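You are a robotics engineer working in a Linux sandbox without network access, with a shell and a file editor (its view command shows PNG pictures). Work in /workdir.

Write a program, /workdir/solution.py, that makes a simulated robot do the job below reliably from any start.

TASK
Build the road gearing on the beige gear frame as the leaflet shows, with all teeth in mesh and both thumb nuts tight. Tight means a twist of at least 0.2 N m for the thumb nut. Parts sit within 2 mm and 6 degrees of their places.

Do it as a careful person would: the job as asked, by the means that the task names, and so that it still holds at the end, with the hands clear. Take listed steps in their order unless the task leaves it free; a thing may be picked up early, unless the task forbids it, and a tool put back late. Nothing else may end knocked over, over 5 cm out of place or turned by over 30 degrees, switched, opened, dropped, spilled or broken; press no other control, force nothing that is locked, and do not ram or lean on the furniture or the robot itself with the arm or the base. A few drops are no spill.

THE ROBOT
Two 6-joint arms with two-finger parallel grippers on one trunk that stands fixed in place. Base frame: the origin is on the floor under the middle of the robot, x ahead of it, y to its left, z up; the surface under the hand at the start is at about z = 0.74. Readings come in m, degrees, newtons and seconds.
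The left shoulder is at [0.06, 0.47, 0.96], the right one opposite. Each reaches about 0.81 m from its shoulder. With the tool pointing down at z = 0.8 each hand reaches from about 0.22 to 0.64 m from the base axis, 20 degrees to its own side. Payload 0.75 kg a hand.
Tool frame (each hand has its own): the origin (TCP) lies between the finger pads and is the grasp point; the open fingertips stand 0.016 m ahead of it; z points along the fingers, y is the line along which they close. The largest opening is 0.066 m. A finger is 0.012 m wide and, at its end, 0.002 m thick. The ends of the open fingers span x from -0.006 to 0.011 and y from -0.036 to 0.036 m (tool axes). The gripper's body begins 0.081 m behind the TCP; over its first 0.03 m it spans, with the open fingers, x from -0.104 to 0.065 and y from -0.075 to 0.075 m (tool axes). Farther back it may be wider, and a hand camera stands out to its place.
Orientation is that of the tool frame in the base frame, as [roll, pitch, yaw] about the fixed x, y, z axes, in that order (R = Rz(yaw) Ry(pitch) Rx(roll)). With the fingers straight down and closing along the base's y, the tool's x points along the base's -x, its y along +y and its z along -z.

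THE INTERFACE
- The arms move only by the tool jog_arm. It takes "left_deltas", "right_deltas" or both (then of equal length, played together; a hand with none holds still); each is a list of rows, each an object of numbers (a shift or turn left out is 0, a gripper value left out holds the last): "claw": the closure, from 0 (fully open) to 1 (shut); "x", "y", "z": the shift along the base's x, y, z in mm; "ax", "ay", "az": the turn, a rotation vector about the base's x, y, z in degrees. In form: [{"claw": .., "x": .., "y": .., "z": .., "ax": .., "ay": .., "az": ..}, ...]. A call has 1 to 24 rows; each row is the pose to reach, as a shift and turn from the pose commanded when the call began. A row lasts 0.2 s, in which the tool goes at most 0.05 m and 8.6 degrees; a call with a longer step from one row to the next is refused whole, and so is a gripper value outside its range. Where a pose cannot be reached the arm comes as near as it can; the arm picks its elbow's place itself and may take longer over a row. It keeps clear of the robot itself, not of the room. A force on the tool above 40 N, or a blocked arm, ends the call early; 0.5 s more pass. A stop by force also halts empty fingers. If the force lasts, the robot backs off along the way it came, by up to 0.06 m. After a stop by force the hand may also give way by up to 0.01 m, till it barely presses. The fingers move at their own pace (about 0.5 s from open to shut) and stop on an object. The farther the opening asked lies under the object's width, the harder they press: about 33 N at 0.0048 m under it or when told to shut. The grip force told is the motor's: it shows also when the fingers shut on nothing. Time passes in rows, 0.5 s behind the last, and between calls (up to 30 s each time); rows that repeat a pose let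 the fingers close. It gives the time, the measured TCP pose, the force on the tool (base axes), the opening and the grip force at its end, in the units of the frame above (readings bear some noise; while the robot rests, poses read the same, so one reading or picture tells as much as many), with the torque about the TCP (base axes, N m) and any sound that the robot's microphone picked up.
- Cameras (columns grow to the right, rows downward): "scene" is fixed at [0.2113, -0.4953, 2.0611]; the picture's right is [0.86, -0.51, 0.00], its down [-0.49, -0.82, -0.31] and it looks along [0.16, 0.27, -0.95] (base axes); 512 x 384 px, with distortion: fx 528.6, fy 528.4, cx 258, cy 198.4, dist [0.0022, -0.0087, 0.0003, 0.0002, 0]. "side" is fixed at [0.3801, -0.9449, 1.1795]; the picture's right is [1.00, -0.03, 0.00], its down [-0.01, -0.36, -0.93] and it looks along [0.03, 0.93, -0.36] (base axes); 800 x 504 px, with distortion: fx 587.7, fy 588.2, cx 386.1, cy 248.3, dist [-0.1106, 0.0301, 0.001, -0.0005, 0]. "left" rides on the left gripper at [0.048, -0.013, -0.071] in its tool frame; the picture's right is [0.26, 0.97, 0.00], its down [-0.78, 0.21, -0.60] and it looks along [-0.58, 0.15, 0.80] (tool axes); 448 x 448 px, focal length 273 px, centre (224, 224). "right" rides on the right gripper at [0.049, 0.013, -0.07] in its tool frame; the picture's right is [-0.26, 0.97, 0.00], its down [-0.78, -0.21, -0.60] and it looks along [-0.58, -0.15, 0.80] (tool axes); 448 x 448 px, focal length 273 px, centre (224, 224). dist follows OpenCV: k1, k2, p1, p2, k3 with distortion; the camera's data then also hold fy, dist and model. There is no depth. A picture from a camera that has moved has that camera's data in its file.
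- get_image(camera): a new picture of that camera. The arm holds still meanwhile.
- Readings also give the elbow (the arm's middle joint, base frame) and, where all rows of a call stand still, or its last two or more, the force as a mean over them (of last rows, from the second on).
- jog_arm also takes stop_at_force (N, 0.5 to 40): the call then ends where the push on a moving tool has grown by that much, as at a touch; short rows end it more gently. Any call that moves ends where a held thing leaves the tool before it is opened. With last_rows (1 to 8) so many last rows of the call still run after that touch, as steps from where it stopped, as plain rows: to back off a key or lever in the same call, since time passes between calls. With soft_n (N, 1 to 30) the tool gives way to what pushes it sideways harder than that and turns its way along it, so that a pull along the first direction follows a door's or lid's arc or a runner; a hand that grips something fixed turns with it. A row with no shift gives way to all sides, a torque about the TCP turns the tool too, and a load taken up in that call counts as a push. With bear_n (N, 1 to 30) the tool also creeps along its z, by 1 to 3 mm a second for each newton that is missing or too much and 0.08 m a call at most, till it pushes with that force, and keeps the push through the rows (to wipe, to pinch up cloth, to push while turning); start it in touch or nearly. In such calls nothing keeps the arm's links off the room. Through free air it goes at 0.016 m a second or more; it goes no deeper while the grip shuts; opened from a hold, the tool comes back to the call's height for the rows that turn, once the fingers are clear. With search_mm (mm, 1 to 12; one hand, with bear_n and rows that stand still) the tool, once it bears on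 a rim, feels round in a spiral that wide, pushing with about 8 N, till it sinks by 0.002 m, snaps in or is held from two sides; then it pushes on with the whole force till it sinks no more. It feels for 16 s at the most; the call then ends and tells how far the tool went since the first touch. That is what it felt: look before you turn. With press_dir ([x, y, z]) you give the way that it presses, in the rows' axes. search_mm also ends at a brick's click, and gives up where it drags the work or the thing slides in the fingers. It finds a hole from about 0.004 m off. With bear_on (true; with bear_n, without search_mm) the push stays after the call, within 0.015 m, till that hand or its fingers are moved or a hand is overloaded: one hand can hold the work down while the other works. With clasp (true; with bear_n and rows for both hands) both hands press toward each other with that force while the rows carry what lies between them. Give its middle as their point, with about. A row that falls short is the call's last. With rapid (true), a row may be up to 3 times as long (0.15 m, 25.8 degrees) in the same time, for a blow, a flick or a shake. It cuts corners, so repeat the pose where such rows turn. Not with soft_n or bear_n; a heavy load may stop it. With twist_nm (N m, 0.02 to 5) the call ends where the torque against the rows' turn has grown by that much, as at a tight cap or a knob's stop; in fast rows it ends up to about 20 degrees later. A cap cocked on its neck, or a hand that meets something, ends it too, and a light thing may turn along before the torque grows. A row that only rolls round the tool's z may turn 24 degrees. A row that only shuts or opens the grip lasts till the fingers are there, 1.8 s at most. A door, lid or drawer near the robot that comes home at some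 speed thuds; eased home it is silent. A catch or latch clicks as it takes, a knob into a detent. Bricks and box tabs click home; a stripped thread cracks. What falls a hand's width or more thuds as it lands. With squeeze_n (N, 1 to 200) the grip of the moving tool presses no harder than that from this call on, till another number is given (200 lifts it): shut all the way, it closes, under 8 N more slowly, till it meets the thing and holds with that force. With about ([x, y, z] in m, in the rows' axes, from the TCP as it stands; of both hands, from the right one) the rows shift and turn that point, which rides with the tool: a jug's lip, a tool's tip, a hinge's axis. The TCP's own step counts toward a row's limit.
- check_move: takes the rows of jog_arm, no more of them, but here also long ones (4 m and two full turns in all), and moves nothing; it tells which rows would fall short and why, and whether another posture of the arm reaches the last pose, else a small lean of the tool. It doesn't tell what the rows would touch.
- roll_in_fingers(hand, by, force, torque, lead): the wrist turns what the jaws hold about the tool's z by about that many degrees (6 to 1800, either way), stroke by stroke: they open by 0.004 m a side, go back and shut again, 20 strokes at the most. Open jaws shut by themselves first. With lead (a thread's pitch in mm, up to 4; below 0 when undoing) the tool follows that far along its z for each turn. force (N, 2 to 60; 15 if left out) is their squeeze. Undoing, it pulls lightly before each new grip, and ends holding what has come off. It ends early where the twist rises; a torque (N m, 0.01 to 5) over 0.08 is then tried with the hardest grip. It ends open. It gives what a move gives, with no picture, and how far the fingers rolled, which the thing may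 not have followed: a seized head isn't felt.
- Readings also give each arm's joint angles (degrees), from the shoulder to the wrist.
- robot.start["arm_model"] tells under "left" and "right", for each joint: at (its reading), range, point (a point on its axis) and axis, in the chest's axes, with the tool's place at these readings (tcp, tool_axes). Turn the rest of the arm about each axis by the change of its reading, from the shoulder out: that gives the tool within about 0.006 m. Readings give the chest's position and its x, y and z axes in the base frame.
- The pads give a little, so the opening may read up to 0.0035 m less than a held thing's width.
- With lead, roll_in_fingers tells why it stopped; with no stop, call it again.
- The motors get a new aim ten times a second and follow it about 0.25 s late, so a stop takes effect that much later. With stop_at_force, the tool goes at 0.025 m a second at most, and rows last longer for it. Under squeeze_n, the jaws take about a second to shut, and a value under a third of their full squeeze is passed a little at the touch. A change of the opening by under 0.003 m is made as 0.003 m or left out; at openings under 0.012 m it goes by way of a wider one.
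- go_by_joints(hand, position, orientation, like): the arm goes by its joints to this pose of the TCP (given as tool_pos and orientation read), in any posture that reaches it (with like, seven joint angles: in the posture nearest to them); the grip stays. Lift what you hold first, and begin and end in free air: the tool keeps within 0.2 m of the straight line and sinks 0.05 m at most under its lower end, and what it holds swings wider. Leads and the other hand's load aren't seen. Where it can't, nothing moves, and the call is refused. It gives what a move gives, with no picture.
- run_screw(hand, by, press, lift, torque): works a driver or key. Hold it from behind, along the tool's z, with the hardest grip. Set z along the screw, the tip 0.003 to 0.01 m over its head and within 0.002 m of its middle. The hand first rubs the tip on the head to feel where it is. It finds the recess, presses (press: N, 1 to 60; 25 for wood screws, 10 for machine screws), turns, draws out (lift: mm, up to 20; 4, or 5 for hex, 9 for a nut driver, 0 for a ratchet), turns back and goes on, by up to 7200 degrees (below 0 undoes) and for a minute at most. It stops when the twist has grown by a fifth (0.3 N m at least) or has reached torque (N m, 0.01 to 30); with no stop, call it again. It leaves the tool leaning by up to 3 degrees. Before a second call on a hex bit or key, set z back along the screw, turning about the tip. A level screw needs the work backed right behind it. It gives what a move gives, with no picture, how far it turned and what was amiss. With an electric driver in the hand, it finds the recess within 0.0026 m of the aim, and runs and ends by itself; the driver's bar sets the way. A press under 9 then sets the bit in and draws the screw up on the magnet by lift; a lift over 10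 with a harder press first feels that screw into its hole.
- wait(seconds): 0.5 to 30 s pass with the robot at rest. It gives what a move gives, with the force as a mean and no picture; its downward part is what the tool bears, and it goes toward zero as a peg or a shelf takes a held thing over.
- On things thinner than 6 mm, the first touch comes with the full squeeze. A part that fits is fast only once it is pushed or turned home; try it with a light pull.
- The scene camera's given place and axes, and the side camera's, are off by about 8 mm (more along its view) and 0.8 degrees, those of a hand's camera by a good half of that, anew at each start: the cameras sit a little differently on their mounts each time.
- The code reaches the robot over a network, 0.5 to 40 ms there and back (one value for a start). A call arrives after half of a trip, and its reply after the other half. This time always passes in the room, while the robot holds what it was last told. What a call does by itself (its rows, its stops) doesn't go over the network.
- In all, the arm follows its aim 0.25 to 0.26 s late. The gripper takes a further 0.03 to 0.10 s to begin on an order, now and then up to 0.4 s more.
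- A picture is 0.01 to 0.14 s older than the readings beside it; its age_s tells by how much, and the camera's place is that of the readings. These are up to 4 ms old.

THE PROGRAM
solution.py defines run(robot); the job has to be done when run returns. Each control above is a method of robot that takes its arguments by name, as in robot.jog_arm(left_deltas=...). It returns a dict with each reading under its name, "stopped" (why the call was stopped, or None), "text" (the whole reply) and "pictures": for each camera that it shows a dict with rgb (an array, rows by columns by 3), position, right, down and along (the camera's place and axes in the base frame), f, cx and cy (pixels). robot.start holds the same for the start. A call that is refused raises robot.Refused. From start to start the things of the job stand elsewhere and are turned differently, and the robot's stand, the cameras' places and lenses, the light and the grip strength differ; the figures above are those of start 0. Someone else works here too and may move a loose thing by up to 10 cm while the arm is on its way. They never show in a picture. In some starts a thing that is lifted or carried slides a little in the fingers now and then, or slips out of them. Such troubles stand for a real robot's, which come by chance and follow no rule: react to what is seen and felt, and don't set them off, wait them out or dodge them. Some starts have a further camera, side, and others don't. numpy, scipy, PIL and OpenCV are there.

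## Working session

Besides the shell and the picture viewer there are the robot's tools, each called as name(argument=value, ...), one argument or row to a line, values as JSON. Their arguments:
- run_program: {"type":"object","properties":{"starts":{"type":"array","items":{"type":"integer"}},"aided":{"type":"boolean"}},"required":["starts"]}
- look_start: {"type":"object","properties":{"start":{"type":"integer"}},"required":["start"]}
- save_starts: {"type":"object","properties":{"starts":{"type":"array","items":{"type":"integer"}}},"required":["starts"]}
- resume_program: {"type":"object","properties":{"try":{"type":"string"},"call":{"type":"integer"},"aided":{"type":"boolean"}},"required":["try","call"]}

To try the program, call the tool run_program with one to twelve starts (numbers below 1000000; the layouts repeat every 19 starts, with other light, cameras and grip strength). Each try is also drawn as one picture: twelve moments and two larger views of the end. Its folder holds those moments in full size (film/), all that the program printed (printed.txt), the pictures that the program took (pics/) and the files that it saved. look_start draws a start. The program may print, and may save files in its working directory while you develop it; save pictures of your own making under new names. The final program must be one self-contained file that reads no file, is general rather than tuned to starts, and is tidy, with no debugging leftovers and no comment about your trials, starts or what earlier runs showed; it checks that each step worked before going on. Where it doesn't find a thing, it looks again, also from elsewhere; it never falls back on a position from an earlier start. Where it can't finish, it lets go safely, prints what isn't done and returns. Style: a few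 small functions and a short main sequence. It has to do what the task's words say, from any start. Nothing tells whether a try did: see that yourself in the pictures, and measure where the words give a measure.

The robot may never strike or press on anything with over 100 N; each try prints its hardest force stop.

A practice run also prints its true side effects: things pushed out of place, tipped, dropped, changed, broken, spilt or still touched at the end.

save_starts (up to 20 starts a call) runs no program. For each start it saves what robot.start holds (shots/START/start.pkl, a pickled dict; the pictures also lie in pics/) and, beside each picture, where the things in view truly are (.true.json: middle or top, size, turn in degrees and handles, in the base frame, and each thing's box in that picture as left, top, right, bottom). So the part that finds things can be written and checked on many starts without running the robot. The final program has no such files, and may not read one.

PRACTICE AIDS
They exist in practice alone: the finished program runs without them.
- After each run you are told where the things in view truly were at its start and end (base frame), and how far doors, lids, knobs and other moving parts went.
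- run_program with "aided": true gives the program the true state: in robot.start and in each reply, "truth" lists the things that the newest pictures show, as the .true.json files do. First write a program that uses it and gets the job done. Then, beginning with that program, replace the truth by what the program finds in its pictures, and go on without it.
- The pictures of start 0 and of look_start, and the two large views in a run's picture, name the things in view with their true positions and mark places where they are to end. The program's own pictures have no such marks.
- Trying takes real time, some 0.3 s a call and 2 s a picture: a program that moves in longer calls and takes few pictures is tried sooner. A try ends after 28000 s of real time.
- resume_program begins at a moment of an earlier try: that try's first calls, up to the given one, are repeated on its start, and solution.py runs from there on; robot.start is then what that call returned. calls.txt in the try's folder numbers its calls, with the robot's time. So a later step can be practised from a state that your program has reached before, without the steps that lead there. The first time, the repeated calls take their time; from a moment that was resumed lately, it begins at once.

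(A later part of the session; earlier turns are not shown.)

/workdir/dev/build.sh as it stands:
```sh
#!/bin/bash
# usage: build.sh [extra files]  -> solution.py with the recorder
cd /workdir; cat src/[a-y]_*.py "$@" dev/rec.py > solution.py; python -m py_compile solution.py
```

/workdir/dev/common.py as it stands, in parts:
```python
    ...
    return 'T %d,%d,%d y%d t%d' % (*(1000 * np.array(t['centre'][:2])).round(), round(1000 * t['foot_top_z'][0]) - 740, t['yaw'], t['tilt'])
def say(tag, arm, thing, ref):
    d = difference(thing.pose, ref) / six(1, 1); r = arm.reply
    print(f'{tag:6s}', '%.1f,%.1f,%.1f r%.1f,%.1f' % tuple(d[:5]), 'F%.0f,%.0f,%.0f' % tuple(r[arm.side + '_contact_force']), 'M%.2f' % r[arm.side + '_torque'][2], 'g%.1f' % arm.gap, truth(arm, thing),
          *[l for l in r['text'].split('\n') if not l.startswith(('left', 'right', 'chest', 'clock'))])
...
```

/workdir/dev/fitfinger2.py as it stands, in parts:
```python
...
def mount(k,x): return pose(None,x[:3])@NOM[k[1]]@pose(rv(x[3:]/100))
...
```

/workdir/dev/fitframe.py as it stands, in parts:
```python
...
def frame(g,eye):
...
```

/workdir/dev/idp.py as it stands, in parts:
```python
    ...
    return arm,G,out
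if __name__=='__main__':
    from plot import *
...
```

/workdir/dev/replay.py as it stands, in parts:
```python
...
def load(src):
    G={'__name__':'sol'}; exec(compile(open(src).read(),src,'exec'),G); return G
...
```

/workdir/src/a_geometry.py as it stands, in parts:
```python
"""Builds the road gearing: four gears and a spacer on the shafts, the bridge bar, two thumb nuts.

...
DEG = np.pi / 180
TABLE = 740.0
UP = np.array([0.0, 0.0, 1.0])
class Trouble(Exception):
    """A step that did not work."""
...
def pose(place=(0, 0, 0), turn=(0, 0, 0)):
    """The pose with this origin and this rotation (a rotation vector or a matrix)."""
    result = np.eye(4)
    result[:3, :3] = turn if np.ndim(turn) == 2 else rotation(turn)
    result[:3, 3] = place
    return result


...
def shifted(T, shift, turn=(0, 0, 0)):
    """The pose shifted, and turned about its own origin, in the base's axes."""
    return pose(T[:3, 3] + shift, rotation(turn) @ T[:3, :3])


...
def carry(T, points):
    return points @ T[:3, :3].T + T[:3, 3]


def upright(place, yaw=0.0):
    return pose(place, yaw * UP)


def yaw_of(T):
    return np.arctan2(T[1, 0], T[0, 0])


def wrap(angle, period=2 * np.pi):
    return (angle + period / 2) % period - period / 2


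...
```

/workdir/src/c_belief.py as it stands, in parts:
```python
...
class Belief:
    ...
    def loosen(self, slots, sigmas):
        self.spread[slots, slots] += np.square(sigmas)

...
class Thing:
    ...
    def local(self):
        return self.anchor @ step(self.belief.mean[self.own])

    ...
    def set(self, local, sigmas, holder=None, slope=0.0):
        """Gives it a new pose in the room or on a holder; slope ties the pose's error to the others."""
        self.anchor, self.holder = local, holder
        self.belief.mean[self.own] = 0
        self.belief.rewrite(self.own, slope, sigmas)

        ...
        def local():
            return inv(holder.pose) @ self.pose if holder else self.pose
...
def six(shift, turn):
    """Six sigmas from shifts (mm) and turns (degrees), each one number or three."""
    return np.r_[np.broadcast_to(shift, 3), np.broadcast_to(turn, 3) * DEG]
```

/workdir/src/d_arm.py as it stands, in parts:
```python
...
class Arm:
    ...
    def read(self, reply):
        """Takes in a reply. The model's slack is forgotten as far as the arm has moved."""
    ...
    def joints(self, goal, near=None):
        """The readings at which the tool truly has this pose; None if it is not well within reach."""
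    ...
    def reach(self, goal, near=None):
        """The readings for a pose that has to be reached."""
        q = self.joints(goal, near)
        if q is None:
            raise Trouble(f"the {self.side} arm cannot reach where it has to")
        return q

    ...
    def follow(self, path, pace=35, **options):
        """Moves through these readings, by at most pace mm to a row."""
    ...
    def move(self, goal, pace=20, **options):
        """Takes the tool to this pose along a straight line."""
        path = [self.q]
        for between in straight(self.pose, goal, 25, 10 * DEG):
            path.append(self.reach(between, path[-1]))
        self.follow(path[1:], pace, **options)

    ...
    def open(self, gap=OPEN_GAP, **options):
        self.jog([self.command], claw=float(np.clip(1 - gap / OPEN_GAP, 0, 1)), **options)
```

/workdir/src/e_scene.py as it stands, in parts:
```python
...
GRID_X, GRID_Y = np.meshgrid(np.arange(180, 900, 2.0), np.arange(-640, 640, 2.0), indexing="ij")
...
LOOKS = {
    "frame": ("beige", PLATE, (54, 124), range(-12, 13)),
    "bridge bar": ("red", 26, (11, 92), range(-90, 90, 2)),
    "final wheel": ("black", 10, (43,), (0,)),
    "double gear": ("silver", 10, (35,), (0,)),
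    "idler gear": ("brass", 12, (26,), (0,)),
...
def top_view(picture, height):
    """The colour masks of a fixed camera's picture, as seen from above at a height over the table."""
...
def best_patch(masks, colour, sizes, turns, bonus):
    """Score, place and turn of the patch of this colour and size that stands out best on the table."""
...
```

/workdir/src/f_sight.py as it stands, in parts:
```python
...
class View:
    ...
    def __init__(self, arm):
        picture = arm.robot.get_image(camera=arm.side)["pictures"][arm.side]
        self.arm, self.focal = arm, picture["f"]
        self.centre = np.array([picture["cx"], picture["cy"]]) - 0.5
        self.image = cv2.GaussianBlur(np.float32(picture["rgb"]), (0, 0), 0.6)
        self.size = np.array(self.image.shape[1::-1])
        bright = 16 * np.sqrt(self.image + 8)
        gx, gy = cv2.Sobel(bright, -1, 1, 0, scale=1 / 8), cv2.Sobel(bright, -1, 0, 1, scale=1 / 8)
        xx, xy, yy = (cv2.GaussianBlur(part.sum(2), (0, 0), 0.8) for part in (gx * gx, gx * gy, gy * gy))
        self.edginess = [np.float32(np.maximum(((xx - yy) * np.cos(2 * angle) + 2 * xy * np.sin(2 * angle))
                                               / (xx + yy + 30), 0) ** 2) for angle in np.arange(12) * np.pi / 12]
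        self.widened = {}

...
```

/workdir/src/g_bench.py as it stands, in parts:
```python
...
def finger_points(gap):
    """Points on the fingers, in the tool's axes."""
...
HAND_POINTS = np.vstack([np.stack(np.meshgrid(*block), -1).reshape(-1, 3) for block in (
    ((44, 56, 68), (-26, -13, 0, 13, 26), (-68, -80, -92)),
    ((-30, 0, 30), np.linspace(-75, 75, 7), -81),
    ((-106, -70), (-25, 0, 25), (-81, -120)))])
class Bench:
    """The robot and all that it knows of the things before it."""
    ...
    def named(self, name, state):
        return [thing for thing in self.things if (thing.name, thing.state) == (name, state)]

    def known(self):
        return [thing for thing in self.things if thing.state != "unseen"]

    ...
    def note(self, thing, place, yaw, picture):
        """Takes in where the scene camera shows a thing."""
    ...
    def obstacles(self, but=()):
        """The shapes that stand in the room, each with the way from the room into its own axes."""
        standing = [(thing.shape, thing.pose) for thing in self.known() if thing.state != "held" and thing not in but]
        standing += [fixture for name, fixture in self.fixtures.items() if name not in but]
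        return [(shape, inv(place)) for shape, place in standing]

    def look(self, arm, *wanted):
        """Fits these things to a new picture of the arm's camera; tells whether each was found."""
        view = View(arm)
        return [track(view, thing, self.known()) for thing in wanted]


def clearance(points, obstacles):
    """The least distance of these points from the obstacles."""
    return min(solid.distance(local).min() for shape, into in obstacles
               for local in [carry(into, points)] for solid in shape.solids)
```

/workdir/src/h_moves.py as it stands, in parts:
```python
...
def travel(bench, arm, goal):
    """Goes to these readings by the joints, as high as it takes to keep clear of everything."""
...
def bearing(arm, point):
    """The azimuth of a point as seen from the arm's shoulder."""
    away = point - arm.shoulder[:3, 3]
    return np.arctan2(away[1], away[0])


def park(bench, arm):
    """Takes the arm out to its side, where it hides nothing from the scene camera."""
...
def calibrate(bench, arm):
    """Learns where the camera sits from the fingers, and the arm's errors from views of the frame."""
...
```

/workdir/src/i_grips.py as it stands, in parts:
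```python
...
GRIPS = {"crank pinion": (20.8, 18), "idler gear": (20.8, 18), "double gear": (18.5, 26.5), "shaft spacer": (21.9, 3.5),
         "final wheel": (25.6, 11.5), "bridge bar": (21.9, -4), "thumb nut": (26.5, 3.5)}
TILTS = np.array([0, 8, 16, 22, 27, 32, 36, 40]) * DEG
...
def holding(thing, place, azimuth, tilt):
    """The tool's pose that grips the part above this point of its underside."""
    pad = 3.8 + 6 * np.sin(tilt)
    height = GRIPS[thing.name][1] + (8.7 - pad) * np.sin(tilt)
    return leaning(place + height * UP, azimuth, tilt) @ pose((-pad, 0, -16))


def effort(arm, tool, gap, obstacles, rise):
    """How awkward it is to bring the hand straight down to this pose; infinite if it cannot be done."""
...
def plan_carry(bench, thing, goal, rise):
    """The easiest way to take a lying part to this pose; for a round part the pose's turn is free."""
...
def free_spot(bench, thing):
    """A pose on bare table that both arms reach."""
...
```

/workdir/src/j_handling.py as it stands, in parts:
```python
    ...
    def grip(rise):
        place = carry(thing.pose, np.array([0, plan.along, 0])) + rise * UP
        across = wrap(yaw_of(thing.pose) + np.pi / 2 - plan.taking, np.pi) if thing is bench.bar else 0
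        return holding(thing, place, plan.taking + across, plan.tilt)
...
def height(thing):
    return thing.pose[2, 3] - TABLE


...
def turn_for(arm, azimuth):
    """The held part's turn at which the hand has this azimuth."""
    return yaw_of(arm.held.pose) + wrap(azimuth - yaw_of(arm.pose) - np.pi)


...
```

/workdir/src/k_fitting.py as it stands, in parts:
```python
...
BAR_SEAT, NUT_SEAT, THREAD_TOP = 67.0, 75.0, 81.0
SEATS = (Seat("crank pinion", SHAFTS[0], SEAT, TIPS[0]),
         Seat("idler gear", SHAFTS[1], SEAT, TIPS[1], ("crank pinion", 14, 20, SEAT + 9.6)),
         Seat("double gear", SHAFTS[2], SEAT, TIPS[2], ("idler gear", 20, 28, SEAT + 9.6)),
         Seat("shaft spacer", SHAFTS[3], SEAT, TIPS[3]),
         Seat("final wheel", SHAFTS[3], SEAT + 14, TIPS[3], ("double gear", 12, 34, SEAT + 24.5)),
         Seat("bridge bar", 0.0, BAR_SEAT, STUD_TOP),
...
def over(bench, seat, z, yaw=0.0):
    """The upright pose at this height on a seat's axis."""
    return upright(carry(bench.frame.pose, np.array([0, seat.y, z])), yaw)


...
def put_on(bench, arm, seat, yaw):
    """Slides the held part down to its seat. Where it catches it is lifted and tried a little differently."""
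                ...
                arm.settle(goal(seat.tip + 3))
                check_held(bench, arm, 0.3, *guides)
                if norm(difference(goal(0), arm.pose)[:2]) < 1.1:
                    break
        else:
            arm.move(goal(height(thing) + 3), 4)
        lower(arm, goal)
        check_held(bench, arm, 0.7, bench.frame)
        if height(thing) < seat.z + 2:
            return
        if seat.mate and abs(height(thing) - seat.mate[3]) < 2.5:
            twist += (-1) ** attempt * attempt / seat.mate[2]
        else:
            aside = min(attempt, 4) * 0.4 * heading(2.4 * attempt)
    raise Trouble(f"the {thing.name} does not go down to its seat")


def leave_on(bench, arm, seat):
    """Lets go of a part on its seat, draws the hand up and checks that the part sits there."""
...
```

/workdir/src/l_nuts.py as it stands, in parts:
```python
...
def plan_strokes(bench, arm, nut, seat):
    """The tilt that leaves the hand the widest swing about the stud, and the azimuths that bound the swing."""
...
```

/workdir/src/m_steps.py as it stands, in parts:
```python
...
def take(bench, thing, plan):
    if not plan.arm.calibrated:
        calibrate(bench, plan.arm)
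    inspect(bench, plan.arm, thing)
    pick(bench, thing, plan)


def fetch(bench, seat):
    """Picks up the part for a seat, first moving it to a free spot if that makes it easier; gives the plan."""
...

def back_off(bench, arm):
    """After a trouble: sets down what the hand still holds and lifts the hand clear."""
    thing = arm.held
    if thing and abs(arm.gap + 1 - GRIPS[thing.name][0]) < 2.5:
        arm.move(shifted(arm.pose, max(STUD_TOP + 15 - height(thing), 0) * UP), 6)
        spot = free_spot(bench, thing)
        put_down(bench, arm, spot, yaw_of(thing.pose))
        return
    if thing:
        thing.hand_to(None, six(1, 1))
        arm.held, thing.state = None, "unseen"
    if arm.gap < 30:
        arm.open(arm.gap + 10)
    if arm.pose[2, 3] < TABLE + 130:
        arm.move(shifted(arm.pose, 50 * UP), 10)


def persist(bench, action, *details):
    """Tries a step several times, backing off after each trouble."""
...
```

```bash
cd /workdir && cat > dev/off.py <<'E'
"""Offline bench for a layout, from the saved true places."""
import pickle,json,time,glob,sys
exec(''.join(open(f).read() for f in sorted(glob.glob('/workdir/src/[a-y]_*.py'))))
np.set_printoptions(precision=1, suppress=True, linewidth=200)
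class R:
    def __init__(s,n): s.start=pickle.load(open(f'/workdir/shots/{n}/start.pkl','rb'))
def make(n):
    r=R(n); b=Bench(r); pic=r.start['pictures']['scene']
    tr=json.load(open(f'/workdir/shots/{n}/pics/000_scene.true.json'))['things']
    for cam in ('side','left','right'):
        try: more=json.load(open(f'/workdir/shots/{n}/pics/000_{cam}.true.json'))['things']
        except Exception: continue
        tr+=[m for m in more if not any(m['name']==t['name'] and norm(np.subtract(m['centre'],t['centre']))<0.005 for t in tr)]
    col,h,sizes,turns=LOOKS['frame']; sc,p,yaw=best_patch(top_view(pic,h),col,sizes,turns,np.zeros_like(GRID_X))
    b.note(b.frame,p,yaw,pic)
    fx=min((506,556,606),key=lambda x:abs(x-p[0]))
    b.frame.anchor=upright((fx,b.frame.pose[1,3],TABLE))
    lf=[t for t in tr if t['name']=='leaflet']
    used=[]
    for t in b.things[1:]:
        c=[x for x in tr if x['name']==t.name and x not in used]
        if not c: print('missing',n,t.name); continue
        c=c[0]; used.append(c)
        yaw=c['yaw']*DEG
        if t is b.bar: yaw=wrap(yaw+np.pi/2,np.pi)
        b.note(t,1000*np.array(c['centre'][:2]),yaw,pic); t.state='lying'
    return b,sc
if __name__=='__main__':
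    for n in map(int,sys.argv[1:]):
        b,sc=make(n); print(f'== {n} frame',b.frame.pose[:2,3],'%.2f'%sc,'leaflet',b.fixtures['leaflet'][1][:2,3]-b.frame.pose[:2,3],round(yaw_of(b.fixtures['leaflet'][1])/DEG))
        for seat in SEATS:
            t0=time.time(); things=b.named(seat.name,'lying')
            if not things: continue
            goal=over(b,seat,seat.z,yaw_of(b.frame.pose))
            plan,thing=min(((plan_carry(b,t,goal,seat.tip+30-seat.z),t) for t in things),key=lambda p:p[0].effort)
            def show(p): return 'inf' if p.effort==np.inf else f'{p.effort:.1f} {p.arm.side[0]} t{p.tilt/DEG:.0f} al{p.along} {p.taking/DEG:.0f}>{p.putting/DEG:.0f}'
            out=f'{seat.name:13s} {thing.pose[0,3]:.0f},{thing.pose[1,3]:.0f} '+show(plan)
            if plan.effort>7:
                spot=free_spot(b,thing); relay=plan_carry(b,thing,spot,55); out+=f' | relay to {spot[:2,3]} '+show(relay)
                if relay.effort<np.inf:
                    thing.set(shifted(spot,0*UP),six(0,0)); out+=' then '+show(plan_carry(b,thing,goal,seat.tip+30-seat.z))
            thing.set(pose((0,seat.y,seat.z)),six(0,0),b.frame); thing.state='fitted'
            if seat.name=='thumb nut':
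                for arm in b.arms:
                    try: out+=f' strokes {arm.side[0]} '+str(np.degrees(plan_strokes(b,arm,thing,seat)))
                    except Trouble: pass
            print(out,f'{time.time()-t0:.0f}s',flush=True)
E
(OMP_NUM_THREADS=1 python dev/off.py 0 1 2 3 4 5 6 7 8 9 > v/off1.txt 2>&1 &); OMP_NUM_THREADS=1 python dev/off.py 10 11 12 13 14 15 16 17 18 > v/off2.txt 2>&1; sleep 20; cat v/off1.txt v/off2.txt
```

```text
== 0 frame [ 606.  -131.2] 0.59 leaflet [107.1  87.3] 12
crank pinion  449,-31 1.6 r t36 al0 78>23 2s
idler gear    514,79 2.7 r t40 al0 50>35 2s
double gear   394,151 1.7 r t40 al0 62>15 2s
shaft spacer  500,-332 2.1 r t22 al0 -13>70 2s
final wheel   401,-364 0.6 r t16 al0 -28>25 2s
bridge bar    364,-158 2.9 r t40 al-12 98>90 2s
thumb nut     644,-405 2.1 r t36 al0 -24>38 strokes r [40.  75.   7.5] 5s
thumb nut     455,-244 1.3 r t16 al0 30>25 strokes r [ 22.  100.3 -49.7] 3s
== 1 frame [556.   17.9] 0.57 leaflet [134.  -62.4] 8
crank pinion  418,134 0.4 l t22 al0 -28>-37 2s
idler gear    578,190 1.4 l t36 al0 -58>-85 2s
double gear   475,236 1.3 l t40 al0 46>-44 2s
shaft spacer  369,-35 2.3 r t27 al0 85>69 2s
final wheel   348,-197 0.8 r t27 al0 -17>39 2s
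bridge bar    306,65 3.2 l t40 al12 -90>-90 2s
thumb nut     368,255 1.7 l t22 al0 25>-37 strokes l [  32.    30.7 -104.3] 5s
thumb nut     543,-220 1.5 r t27 al0 -3>39 strokes r [ 40.   99.4 -20.6] 3s
== 2 frame [556.  -47.1] 0.48 leaflet [68.  39.6] -6
crank pinion  431,231 1.0 l t32 al0 27>-41 2s
idler gear    548,197 3.0 l t40 al0 16>-74 2s
double gear   358,127 0.7 r t36 al0 63>24 2s
shaft spacer  443,-120 1.9 r t22 al0 42>65 2s
final wheel   345,-258 0.6 r t16 al0 -8>35 2s
bridge bar    320,-32 3.4 r t27 al-12 72>90 2s
thumb nut     463,68 1.7 l t32 al0 -15>-41 strokes l [ 32.    3.7 -86.3] strokes r [40.  67.9 22.9] 5s
thumb nut     444,-268 1.4 r t16 al0 13>35 strokes r [ 22.  109.6 -40.4] 3s
== 3 frame [ 506.  -168.6] 0.15 leaflet [130.   85.5] 2
crank pinion  362,307 2.6 l t40 al0 62>-51 2s
idler gear    526,163 inf | relay to [345.   0.] 0.1 l t16 al0 -33>-59 then 0.2 r t16 al0 59>52 5s
double gear   466,302 inf | relay to [360.   0.] 0.1 l t16 al0 -22>-57 then 0.1 r t16 al0 57>32 5s
shaft spacer  414,-228 1.8 r t8 al0 19>71 1s
final wheel   514,-260 7.1 r t0 al0 -50>26 | relay to [360.   0.] 7.4 r t0 al0 -50>57 then 0.1 r t16 al0 57>26 5s
bridge bar    284,-154 1.0 r t0 al0 83>90 2s
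thumb nut     367,108 1.6 r t32 al0 62>41 strokes l [ 40.  -36.4 -66.4] strokes r [  8.  115.6 -34.4] 5s
thumb nut     399,198 inf | relay to [345.   0.] 2.1 l t8 al0 -39>-59 then 1.1 r t16 al0 59>41 strokes r [  0.  101.3 -48.7] 7s
== 4 frame [506.  -35.1] 0.67 leaflet [128.  111.4] -3
crank pinion  425,-17 0.5 l t27 al0 -23>-44 2s
idler gear    347,102 0.5 r t32 al0 63>47 2s
double gear   365,298 1.5 l t40 al0 61>-50 2s
shaft spacer  372,-178 1.8 r t16 al0 58>68 2s
final wheel   289,-264 0.5 r t8 al0 87>38 2s
bridge bar    292,-88 1.1 r t22 al0 90>90 2s
thumb nut     543,241 1.3 l t22 al0 -25>-44 strokes l [  27.    23.9 -111.1] strokes r [40.  86.6 11.6] 5s
thumb nut     401,-243 1.3 r t8 al0 34>38 strokes r [  0.  113.4 -36.6] 4s
== 5 frame [ 556.  -152.2] 0.64 leaflet [ 97.2 116.4] -18
crank pinion  418,-114 0.7 r t22 al0 45>54 2s
idler gear    359,71 0.3 r t27 al0 61>36 2s
double gear   397,189 inf | relay to [330.  15.] 0.1 l t16 al0 -40>-59 then 0.2 r t22 al0 61>31 6s
shaft spacer  466,-308 2.4 r t16 al0 52>-64 2s
final wheel   340,-351 0.5 r t16 al0 -37>26 1s
bridge bar    305,-160 0.9 r t16 al0 98>90 2s
thumb nut     437,-2 1.4 r t27 al0 51>39 strokes r [ 36.   98.8 -21.2] 5s
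thumb nut     459,-350 1.2 r t8 al0 17>41 strokes r [ 22.   85.5 -49.5] 3s
== 6 frame [556.   -6.2] 0.69 leaflet [ 80.  -62.9] 1
crank pinion  348,162 0.7 l t27 al0 -2>-39 2s
idler gear    408,345 2.1 l t32 al0 55>-71 2s
double gear   456,194 1.7 l t40 al0 25>-45 2s
shaft spacer  341,-237 2.4 r t27 al0 -20>68 2s
final wheel   455,-37 0.3 r t27 al0 48>38 2s
bridge bar    332,19 3.8 r t40 al-24 110>90 2s
thumb nut     394,-208 inf | relay to [420.  15.] 2.4 r t16 al0 8>53 then 1.4 l t27 al0 -52>-39 strokes l [ 32.   21.4 -98.6] 8s
thumb nut     534,-187 1.5 r t22 al0 76>38 strokes r [ 27.   97.7 -22.3] 3s
== 7 frame [556.   -3.2] 0.68 leaflet [118.   19.5] -5
crank pinion  456,9 0.4 l t27 al0 -49>-38 2s
idler gear    518,242 1.8 l t32 al0 19>-71 2s
double gear   316,262 1.8 l t40 al0 -129>-45 2s
shaft spacer  576,-233 2.0 r t27 al0 10>68 2s
final wheel   343,-210 0.7 r t22 al0 -2>38 2s
bridge bar    340,42 4.4 l t40 al24 -113>-90 2s
thumb nut     378,-89 1.5 l t32 al0 -60>-38 strokes l [ 32.   21.7 -98.3] 6s
thumb nut     482,-174 1.4 r t22 al0 50>38 strokes r [ 27.   97.9 -22.1] 4s
== 8 frame [506.  -34.1] 0.65 leaflet [104.2 123.3] -16
crank pinion  375,147 0.4 l t22 al0 -16>-44 2s
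idler gear    362,257 1.3 l t27 al0 25>-76 2s
double gear   375,-66 0.3 r t22 al0 52>43 2s
shaft spacer  498,-234 1.7 r t16 al0 28>69 2s
final wheel   306,-254 0.4 r t8 al0 41>39 2s
bridge bar    291,-85 1.2 r t27 al0 90>90 2s
thumb nut     352,35 1.3 l t22 al0 -56>-44 strokes l [  27.   24. -111.] strokes r [40.  86.7 11.7] 5s
thumb nut     405,-149 1.2 r t16 al0 43>39 strokes r [  8.  113.5 -36.5] 3s
== 9 frame [ 506.  -114.2] 0.15 leaflet [144.1 211. ] -12
crank pinion  497,-210 8.8 r t22 al0 31>59 | relay to [390.  30.] 8.6 r t22 al0 31>57 then 0.4 r t22 al0 57>59 5s
idler gear    506,279 5.7 l t40 al0 37>-81 1s
== 10 frame [556.   -0.2] 0.69 leaflet [108.  -69.3] 6
crank pinion  652,240 0.4 l t32 al0 -21>-38 1s
idler gear    508,324 1.8 l t32 al0 27>-71 2s
double gear   402,210 1.6 l t40 al0 38>-45 2s
shaft spacer  467,15 2.1 r t32 al0 50>68 2s
final wheel   400,-234 0.7 r t22 al0 -10>38 2s
bridge bar    301,-77 4.0 l t40 al24 -94>-90 2s
thumb nut     384,35 1.4 l t22 al0 -53>-38 strokes l [ 32.   21.9 -98.1] 6s
thumb nut     416,-62 1.4 r t22 al0 49>38 strokes r [ 32.   98.1 -21.9] 4s
== 11 frame [506.  -49.1] 0.64 leaflet [138.1 -11.2] -10
crank pinion  342,96 0.5 l t22 al0 -23>-44 2s
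idler gear    414,-114 0.6 r t27 al0 15>46 2s
double gear   393,250 1.7 l t40 al0 57>-51 2s
shaft spacer  400,-188 1.7 r t16 al0 25>67 2s
final wheel   296,-259 0.4 r t8 al0 42>37 2s
bridge bar    284,-51 1.0 r t22 al0 99>90 2s
thumb nut     422,48 1.4 l t22 al0 -19>-44 strokes l [  27.    15.5 -104.5] strokes r [40.  93.4  3.4] 5s
thumb nut     503,-240 1.2 r t16 al0 42>37 strokes r [  0.  112.3 -37.7] 3s
== 12 frame [556.   64.1] 0.47 leaflet [ 172. -121.] -2
crank pinion  408,189 0.2 l t16 al0 -39>-33 2s
idler gear    543,282 0.7 l t22 al0 -21>-82 2s
double gear   439,280 0.9 l t32 al0 33>-41 2s
shaft spacer  563,-190 2.7 r t36 al0 -1>57 2s
final wheel   381,-212 1.2 r t36 al0 -36>42 2s
bridge bar    359,26 1.7 l t32 al12 -118>-90 2s
thumb nut     307,270 1.6 l t16 al0 -99>-33 strokes l [   8.    41.7 -108.3] 5s
thumb nut     660,88 212.5 l t40 al0 -48>-44 | relay to [405. -60.] 213.5 l t40 al0 -48>-87 then 1.9 r t32 al0 80>42 strokes l [ 40.  -14.5 -74.5] strokes r [40.  87.4 -2.6] 6s
== 13 frame [556.   19.6] 0.68 leaflet [142.1 -27.5] 14
crank pinion  445,21 0.3 l t27 al0 -49>-37 2s
idler gear    466,293 1.6 l t36 al0 51>-85 2s
double gear   340,233 1.4 l t40 al0 50>-44 2s
shaft spacer  449,136 inf | relay to [420. -30.] 2.3 l t22 al0 -26>-54 then 2.2 r t27 al0 66>70 5s
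final wheel   457,-203 0.7 r t27 al0 -11>40 2s
bridge bar    337,-46 2.7 l t40 al12 -102>-90 2s
thumb nut     518,200 1.3 l t22 al0 -31>-37 strokes l [  32.    30.8 -104.2] 4s
thumb nut     609,182 5.1 l t40 al0 -58>-47 strokes r [ 36.   99.5 -13. ] 3s
== 14 frame [556.   18.9] 0.74 leaflet [124.1  -3.8] -15
crank pinion  569,160 0.5 l t27 al0 -61>-37 2s
idler gear    479,11 1.4 l t36 al0 -18>-85 2s
double gear   426,290 1.4 l t40 al0 64>-44 2s
shaft spacer  381,-271 2.6 r t32 al0 107>69 2s
final wheel   433,-113 0.6 r t27 al0 74>39 2s
bridge bar    320,-113 2.9 l t40 al12 -107>-90 2s
thumb nut     318,144 1.6 l t22 al0 -97>-37 strokes l [  32.    30.8 -104.2] 6s
thumb nut     456,-197 1.7 r t27 al0 -10>39 strokes r [ 36.   99.4 -13.1] 4s
== 15 frame [ 506.  -103.2] 0.46 leaflet [126.   13.2] -1
crank pinion  427,35 0.7 r t27 al0 39>60 2s
idler gear    526,193 3.2 l t40 al0 14>-80 2s
double gear   344,200 inf | relay to [405. 105.] 0.1 l t8 al0 -44>-47 then 0.9 r t32 al0 59>23 6s
shaft spacer  384,-30 1.6 r t16 al0 54>78 2s
final wheel   383,-267 0.2 r t8 al0 32>33 2s
bridge bar    292,-1 0.6 r t16 al0 79>90 2s
thumb nut     423,-88 1.5 r t27 al0 16>45 strokes l [ 36.   -2.8 -92.8] strokes r [ 32.  105.1 -14.9] 5s
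thumb nut     565,-277 1.5 r t16 al0 81>33 strokes r [  0.  107.7 -42.3] 3s
== 16 frame [ 556.  -322.4] 0.06 leaflet [182.   25.8] 9
crank pinion  409,-8 0.2 r t16 al0 53>10 2s
idler gear    443,-108 0.2 r t16 al0 43>50 2s
double gear   345,119 0.7 r t27 al0 64>-1 2s
shaft spacer  377,-312 1.8 r t8 al0 26>83 1s
final wheel   360,-407 0.3 r t0 al0 12>8 1s
bridge bar    304,-192 0.5 r t8 al0 90>90 2s
thumb nut     424,-180 1.2 r t16 al0 39>25 strokes r [  0.   99.7 -50.3] 5s
thumb nut     485,44 2.0 r t36 al0 50>38 strokes r [  0.   82.7 -67.3] 3s
== 17 frame [556.   11.2] 0.63 leaflet [172.1  -2.2] -14
crank pinion  470,103 0.4 l t22 al0 -27>-37 2s
idler gear    476,183 1.6 l t32 al0 10>-10 2s
double gear   365,246 1.5 l t40 al0 -126>-44 2s
shaft spacer  426,-72 2.2 r t27 al0 17>69 2s
final wheel   390,-216 0.8 r t27 al0 -7>39 2s
bridge bar    306,55 3.7 l t40 al12 -89>-90 2s
thumb nut     614,218 1.3 l t27 al0 -24>-37 strokes l [  32.    22.7 -104.8] 5s
thumb nut     492,-166 1.5 r t22 al0 35>39 strokes r [ 36.   98.9 -21.1] 3s
== 18 frame [556.   39.9] 0.13 leaflet [130.   72.4] -3
crank pinion  551,215 0.2 l t22 al0 -27>-35 2s
idler gear    509,312 1.2 l t27 al0 11>-83 2s
double gear   377,242 1.2 l t36 al0 39>-42 2s
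shaft spacer  644,-184 2.4 r t36 al0 26>71 1s
final wheel   337,-229 1.0 r t32 al0 -34>41 2s
bridge bar    327,55 2.6 l t36 al12 -83>-90 2s
thumb nut     455,93 1.2 l t22 al0 -44>-35 strokes l [  22.    32.3 -110.2] 6s
thumb nut     410,-25 1.6 r t27 al0 67>41 strokes l [ 40.  -30.8 -68.3] strokes r [ 40.   93.4 -11.6] 4s
```

```bash
cd /workdir && tail -n 9 v/off1.txt; python - <<'E'
import cv2,json,numpy as np
a=cv2.imread('shots/12/pics/000_scene.png'); a=cv2.resize(a,None,fx=2,fy=2,interpolation=cv2.INTER_CUBIC)
cv2.imwrite('v/a.png',a)
for t in json.load(open('shots/12/pics/000_scene.true.json'))['things']: print(t['name'],t['centre'],t['yaw'],t['size'])
E
```

```text
thumb nut     352,35 1.3 l t22 al0 -56>-44 strokes l [  27.   24. -111.] strokes r [40.  86.7 11.7] 5s
thumb nut     405,-149 1.2 r t16 al0 43>39 strokes r [  8.  113.5 -36.5] 3s
== 9 frame [ 506.  -114.2] 0.15 leaflet [144.1 211. ] -12
crank pinion  497,-210 8.8 r t22 al0 31>59 | relay to [390.  30.] 8.6 r t22 al0 31>57 then 0.4 r t22 al0 57>59 5s
idler gear    506,279 5.7 l t40 al0 37>-81 1s
double gear   308,362 inf | relay to [435. 105.] 0.2 l t8 al0 -9>-44 then 1.2 r t40 al0 57>7 5s
shaft spacer  402,-40 1.6 r t16 al0 52>77 2s
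final wheel   318,-209 0.2 r t8 al0 45>32 1s
bridge bar    297,22 0.5 r t16 al0 72>90 2s
crank pinion [0.408, 0.189, 0.759] -51.0 [0.04, 0.039, 0.038]
idler gear [0.543, 0.282, 0.759] -119.0 [0.055, 0.055, 0.038]
double gear [0.439, 0.28, 0.759] 3.0 [0.075, 0.075, 0.038]
shaft spacer [0.563, -0.19, 0.747] 153.0 [0.022, 0.022, 0.014]
final wheel [0.381, -0.212, 0.752] -119.0 [0.09, 0.09, 0.024]
bridge bar [0.359, 0.026, 0.762] -118.0 [0.185, 0.022, 0.008]
thumb nut [0.307, 0.27, 0.747] -174.0 [0.027, 0.027, 0.013]
thumb nut [0.66, 0.088, 0.747] 146.0 [0.027, 0.027, 0.013]
bar rest [0.359, 0.026, 0.749] -118.0 [0.15, 0.045, 0.018]
spindle rest [0.576, 0.575, 0.753] -90.0 [0.1, 0.035, 0.027]
cylinder oiler [0.696, 0.56, 0.759] -90.0 [0.026, 0.026, 0.038]
```

View /workdir/v/a.png

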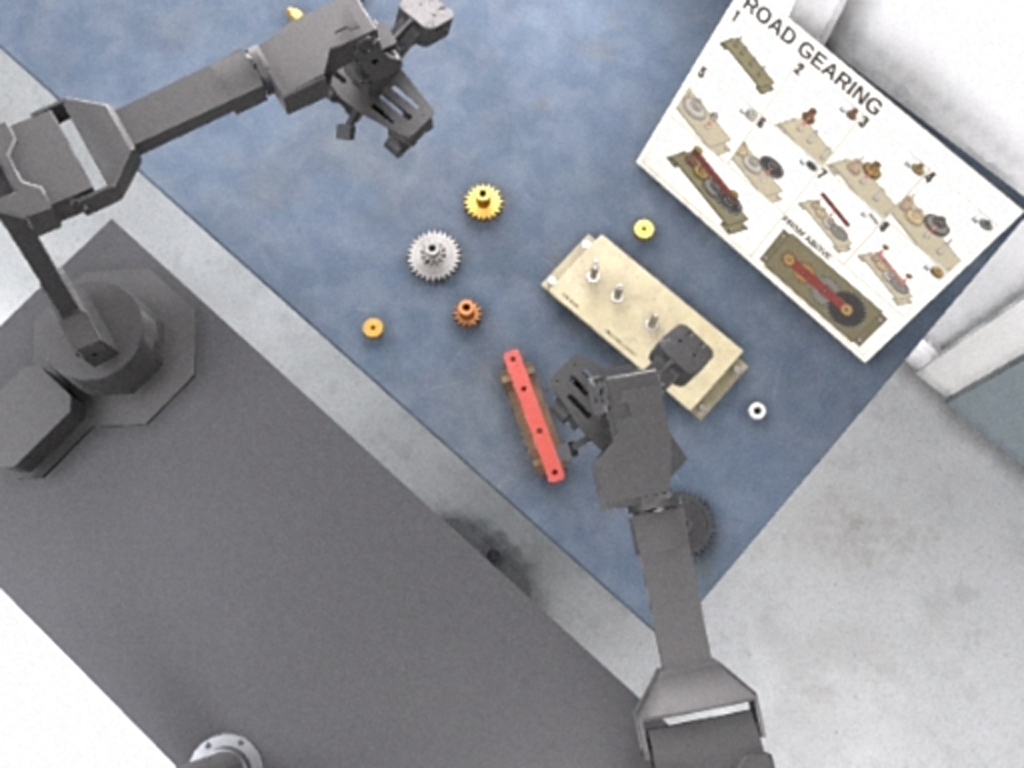

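```bash
cd /workdir && cat > dev/off12.py <<'E'
exec(open('/workdir/dev/off.py').read().split("if __name__")[0])
b,_=make(12); nut=[t for t in b.things if t.name=='thumb nut' and t.pose[0,3]>600][0]
ob=b.obstacles([nut]); names=[t.name for t in b.known() if t is not nut]+list(b.fixtures)
for arm in b.arms:
  print(arm.side, 'bearing', bearing(arm,nut.pose[:3,3])/DEG, np.degrees(arm.limits).T)
  for tilt in (27,30,32,34,36,38,40,44,48):
    for az in bearing(arm,nut.pose[:3,3])/DEG+np.arange(-60,61,10):
        T=holding(nut,nut.pose[:3,3],az*DEG,tilt*DEG); q=arm.joints(T)
        if q is None: continue
        hi=arm.joints(shifted(T,65*UP),q)
        f=[clearance(carry(T,finger_points(44)),[o]) for o in ob]; h=[clearance(carry(T,HAND_POINTS),[o]) for o in ob]
        f[names.index('table')]=99
        print(tilt,round(az),np.degrees(q),hi is not None,'fingers %.0f %s'%(min(f),names[np.argmin(f)]),'hand %.0f %s'%(min(h),names[np.argmin(h)]))
E
python dev/off12.py; python - <<'E'
import cv2
a=cv2.imread('/workdir/shots/0/pics/000_side.png')[0:160,220:460]; cv2.imwrite('/workdir/v/a.png',cv2.convertScaleAbs(cv2.resize(a,None,fx=4,fy=4,interpolation=cv2.INTER_CUBIC),alpha=1.8))
E
```

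```text
left bearing -32.50146404111437 [[-175. -104.    2. -175. -105. -175.]
 [ 175.   70.  178.  175.  126.  175.]]
38 -33 [32.5 68.2 40.7  0.  33.1 -0. ] True fingers 4 frame hand 2 frame
40 -43 [ 30.2  67.6  42.9  15.3  31.1 -22.7] True fingers 1 frame hand -3 frame
40 -33 [32.5 66.8 44.6  0.  28.7 -0. ] True fingers 3 frame hand 1 frame
40 -23 [ 34.8  67.6  42.9 -15.3  31.1  22.6] True fingers 5 frame hand -3 frame
44 -53 [ 27.6  67.8  44.4  34.3  31.2 -48.8] True fingers -0 frame hand -2 frame
44 -43 [ 30.   65.4  49.3  22.2  23.5 -29.6] True fingers 1 frame hand -2 frame
44 -33 [32.5 64.7 50.9  0.  20.4 -0. ] True fingers 1 frame hand -2 frame
44 -23 [ 35.   65.4  49.3 -22.2  23.5  29.5] True fingers 2 frame hand -4 frame
44 -13 [ 37.4  67.8  44.4 -34.3  31.2  48.7] True fingers 5 frame hand -2 frame
48 -53 [ 27.2  66.4  49.6  45.9  26.3 -60.4] True fingers -1 frame hand -2 frame
48 -43 [ 29.8  64.1  54.4  34.   17.1 -41.5] True fingers -1 frame hand -2 frame
48 -33 [32.5 63.4 55.9  0.  12.8 -0. ] True fingers -1 frame hand -2 frame
48 -23 [ 35.3  64.1  54.4 -34.   17.1  41.4] True fingers 0 frame hand -3 frame
48 -13 [ 37.9  66.4  49.6 -45.9  26.3  60.3] True fingers 1 frame hand -2 frame
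right bearing 42.917344855390816 [[-175. -104.    2. -175. -105. -175.]
 [ 175.   70.  178.  175.  126.  175.]]
```

View /workdir/v/a.png

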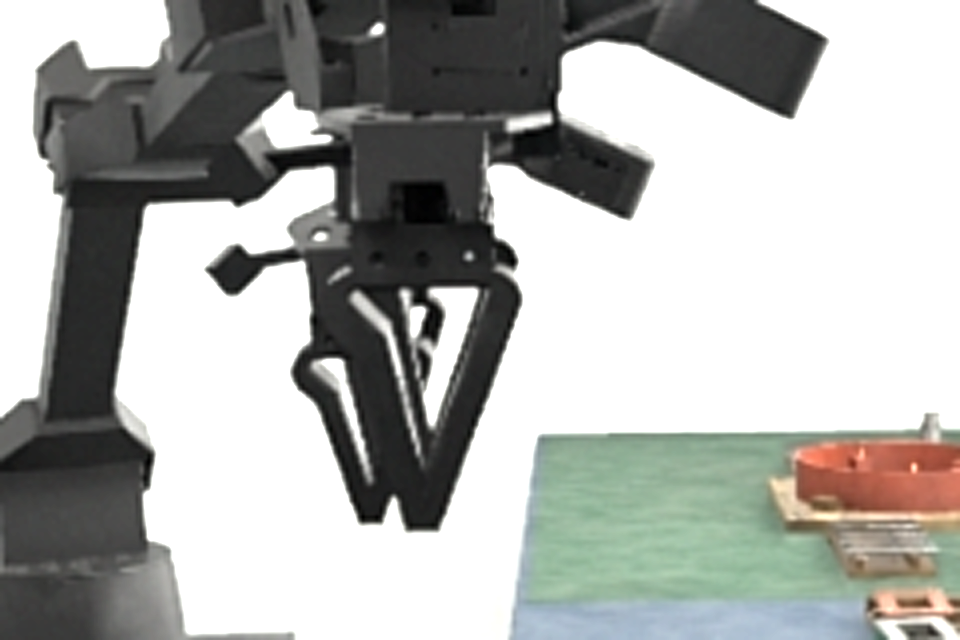

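```bash
cd /workdir && cat > src/l_nuts.py <<'E'
# ---------------------------------------------------------------- the thumb nuts

# The arm and tilt to turn a nut with, and the azimuths between which the hand swings.
Strokes = namedtuple("Strokes", "merit arm tilt start end")


def plan_strokes(bench, nut, seat):
    """The arm and tilt that leave the hand the widest swing about the stud."""
    obstacles, plans = bench.obstacles([nut]), []
    place, gap = over(bench, seat, NUT_SEAT)[:3, 3], GRIPS[nut.name][0] + 11
    for arm, tilt in product(bench.arms, TILTS):
        azimuths = bearing(arm, place) + np.arange(-75, 76, 7.5) * DEG
        easy = [effort(arm, holding(nut, place, azimuth, tilt), gap, obstacles, 12) < 3 for azimuth in azimuths]
        plans += [Strokes(azimuths[last] - azimuths[first] - tilt, arm, tilt, azimuths[last], azimuths[first])
                  for first, last in np.ndindex(len(easy), len(easy)) if first < last and all(easy[first:last + 1])]
    if not plans:
        raise Trouble("no hand has room to turn the thumb nut")
    return max(plans, key=lambda plan: plan.merit)


def swing(arm, nut, place, tilt, start, end, pace):
    """Turns the hand about the upright line through this place; gives the torque about it at the end."""
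    path = [arm.q]
    for azimuth in np.linspace(start, end, int(abs(end - start) / (10 * DEG)) + 2)[1:]:
        path.append(arm.reach(holding(nut, place, azimuth, tilt), path[-1]))
    arm.follow(path[1:], pace)
    return arm.reply[arm.side + "_torque"][2]


def tighten(bench, seat):
    """Runs a nut down its stud, stroke by stroke, until it bears on the bar and resists the hardest grip."""
    def place(rise=0):
        return over(bench, seat, max(height(nut), NUT_SEAT) + rise)[:3, 3]
    nut = min(bench.named(seat.name, "fitted"), key=lambda thing: abs(thing.local[1, 3] - seat.y))
    _, arm, tilt, start, end = plan_strokes(bench, nut, seat)
    bring_in(bench, arm)
    travel(bench, arm, arm.reach(holding(nut, place(25), start, tilt)))
    arm.open(GRIPS[nut.name][0] + 11)
    bench.look(arm, bench.frame, nut)
    arm.move(holding(nut, place(), start, tilt), 10)
    free, hard = [], 0
    for stroke in range(int(9 * 2 * np.pi / (start - end)) + 4):
        arm.open(0)
        seated = height(nut) < NUT_SEAT + 1
        stops = np.linspace(start, end, int((start - end) / (15 * DEG)) + 2 if seated else 2)
        for pair in zip(stops, stops[1:]):
            torque = swing(arm, nut, place(-1), tilt, *pair, 30)
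            if not seated:
                free.append(torque)
            hard += seated and torque > 0.3
            note("s%d a%.0f" % (stroke, pair[1] / DEG), arm, nut, over(bench, seat, NUT_SEAT))
            if hard >= 4:
                break
        arm.move(arm.pose)
        arm.open(GRIPS[nut.name][0] + 11)
        if hard >= 4:
            arm.move(shifted(arm.pose, 40 * UP))
            return
        swing(arm, nut, place(), tilt, pair[1], start, 40)
        bench.belief.loosen(nut.own, six((0.05, 0.05, 0.5), 0.1))
        bench.look(arm, bench.frame, nut)
    raise Trouble("the thumb nut does not come tight")


E
python - <<'E'
import re
p='/workdir/src/m_steps.py'; s=open(p).read()
s=s.replace('''    if not plan.arm.calibrated:
        calibrate(bench, plan.arm)
    inspect''','''    bring_in(bench, plan.arm)
    inspect''')
s=s.replace('''def back_off(''','''def mount(bench, seat):
    plan = fetch(bench, seat)
    thing = plan.arm.held
    print(seat.name, plan.arm.side, '%.1f' % plan.effort, plan.along, np.degrees([plan.tilt, plan.taking, plan.putting]), '%.0fs' % plan.arm.reply['clock'])
    put_on(bench, plan.arm, seat, turn_for(plan.arm, plan.putting))
    leave_on(bench, plan.arm, seat)
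    note('left', plan.arm, thing, over(bench, seat, seat.z))


def back_off(''')
open(p,'w').write(s)
p='/workdir/src/h_moves.py'; s=open(p).read()
s+='''def bring_in(bench, arm):
    """Gets an arm ready to work, with the other one out of its way."""
    for other in bench.arms:
        if other is not arm:
            park(bench, other)
    if not arm.calibrated:
        calibrate(bench, arm)


'''
open(p,'w').write(s)
p='/workdir/src/k_fitting.py'; s=open(p).read()
s=s.replace('''        if height(thing) < seat.z + 2:
''','''        note('try%d' % attempt, arm, thing, over(bench, seat, seat.z))
        if height(thing) < seat.z + 2:
''')
open(p,'w').write(s)
E
cat > src/z_main.py <<'E'
def run(robot):
    bench = Bench(robot)
    steps = [(mount, seat) for seat in SEATS] + [(tighten, seat) for seat in SEATS[-2:]]
    try:
        while steps:
            persist(bench, *steps[0])
            steps.pop(0)
        print("Done: the gearing is built and both thumb nuts are tight.")
    except Trouble as trouble:
        print(f"Stopped, as {trouble}. Not done:", ", ".join(f"{action.__name__} the {seat.name}" for action, seat in steps))
    for arm in bench.arms:
        park(bench, arm)
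E
cat >> dev/common.py <<'E'
note = say
E
sed -i "s/def say(tag, arm, thing, ref):/def say(tag, arm, thing, ref):\n    if tag[0] == 's' and tag[1].isdigit() and arm.reply[arm.side + '_torque'][2] < 0.2: return/" dev/common.py
tail -c 300 src/h_moves.py | cat -A | tail -8; dev/build.sh dev/common.py src/z_main.py && echo ok
```

```text
    """Gets an arm ready to work, with the other one out of its way."""$
    for other in bench.arms:$
        if other is not arm:$
            park(bench, other)$
    if not arm.calibrated:$
        calibrate(bench, arm)$
$
$
ok
```

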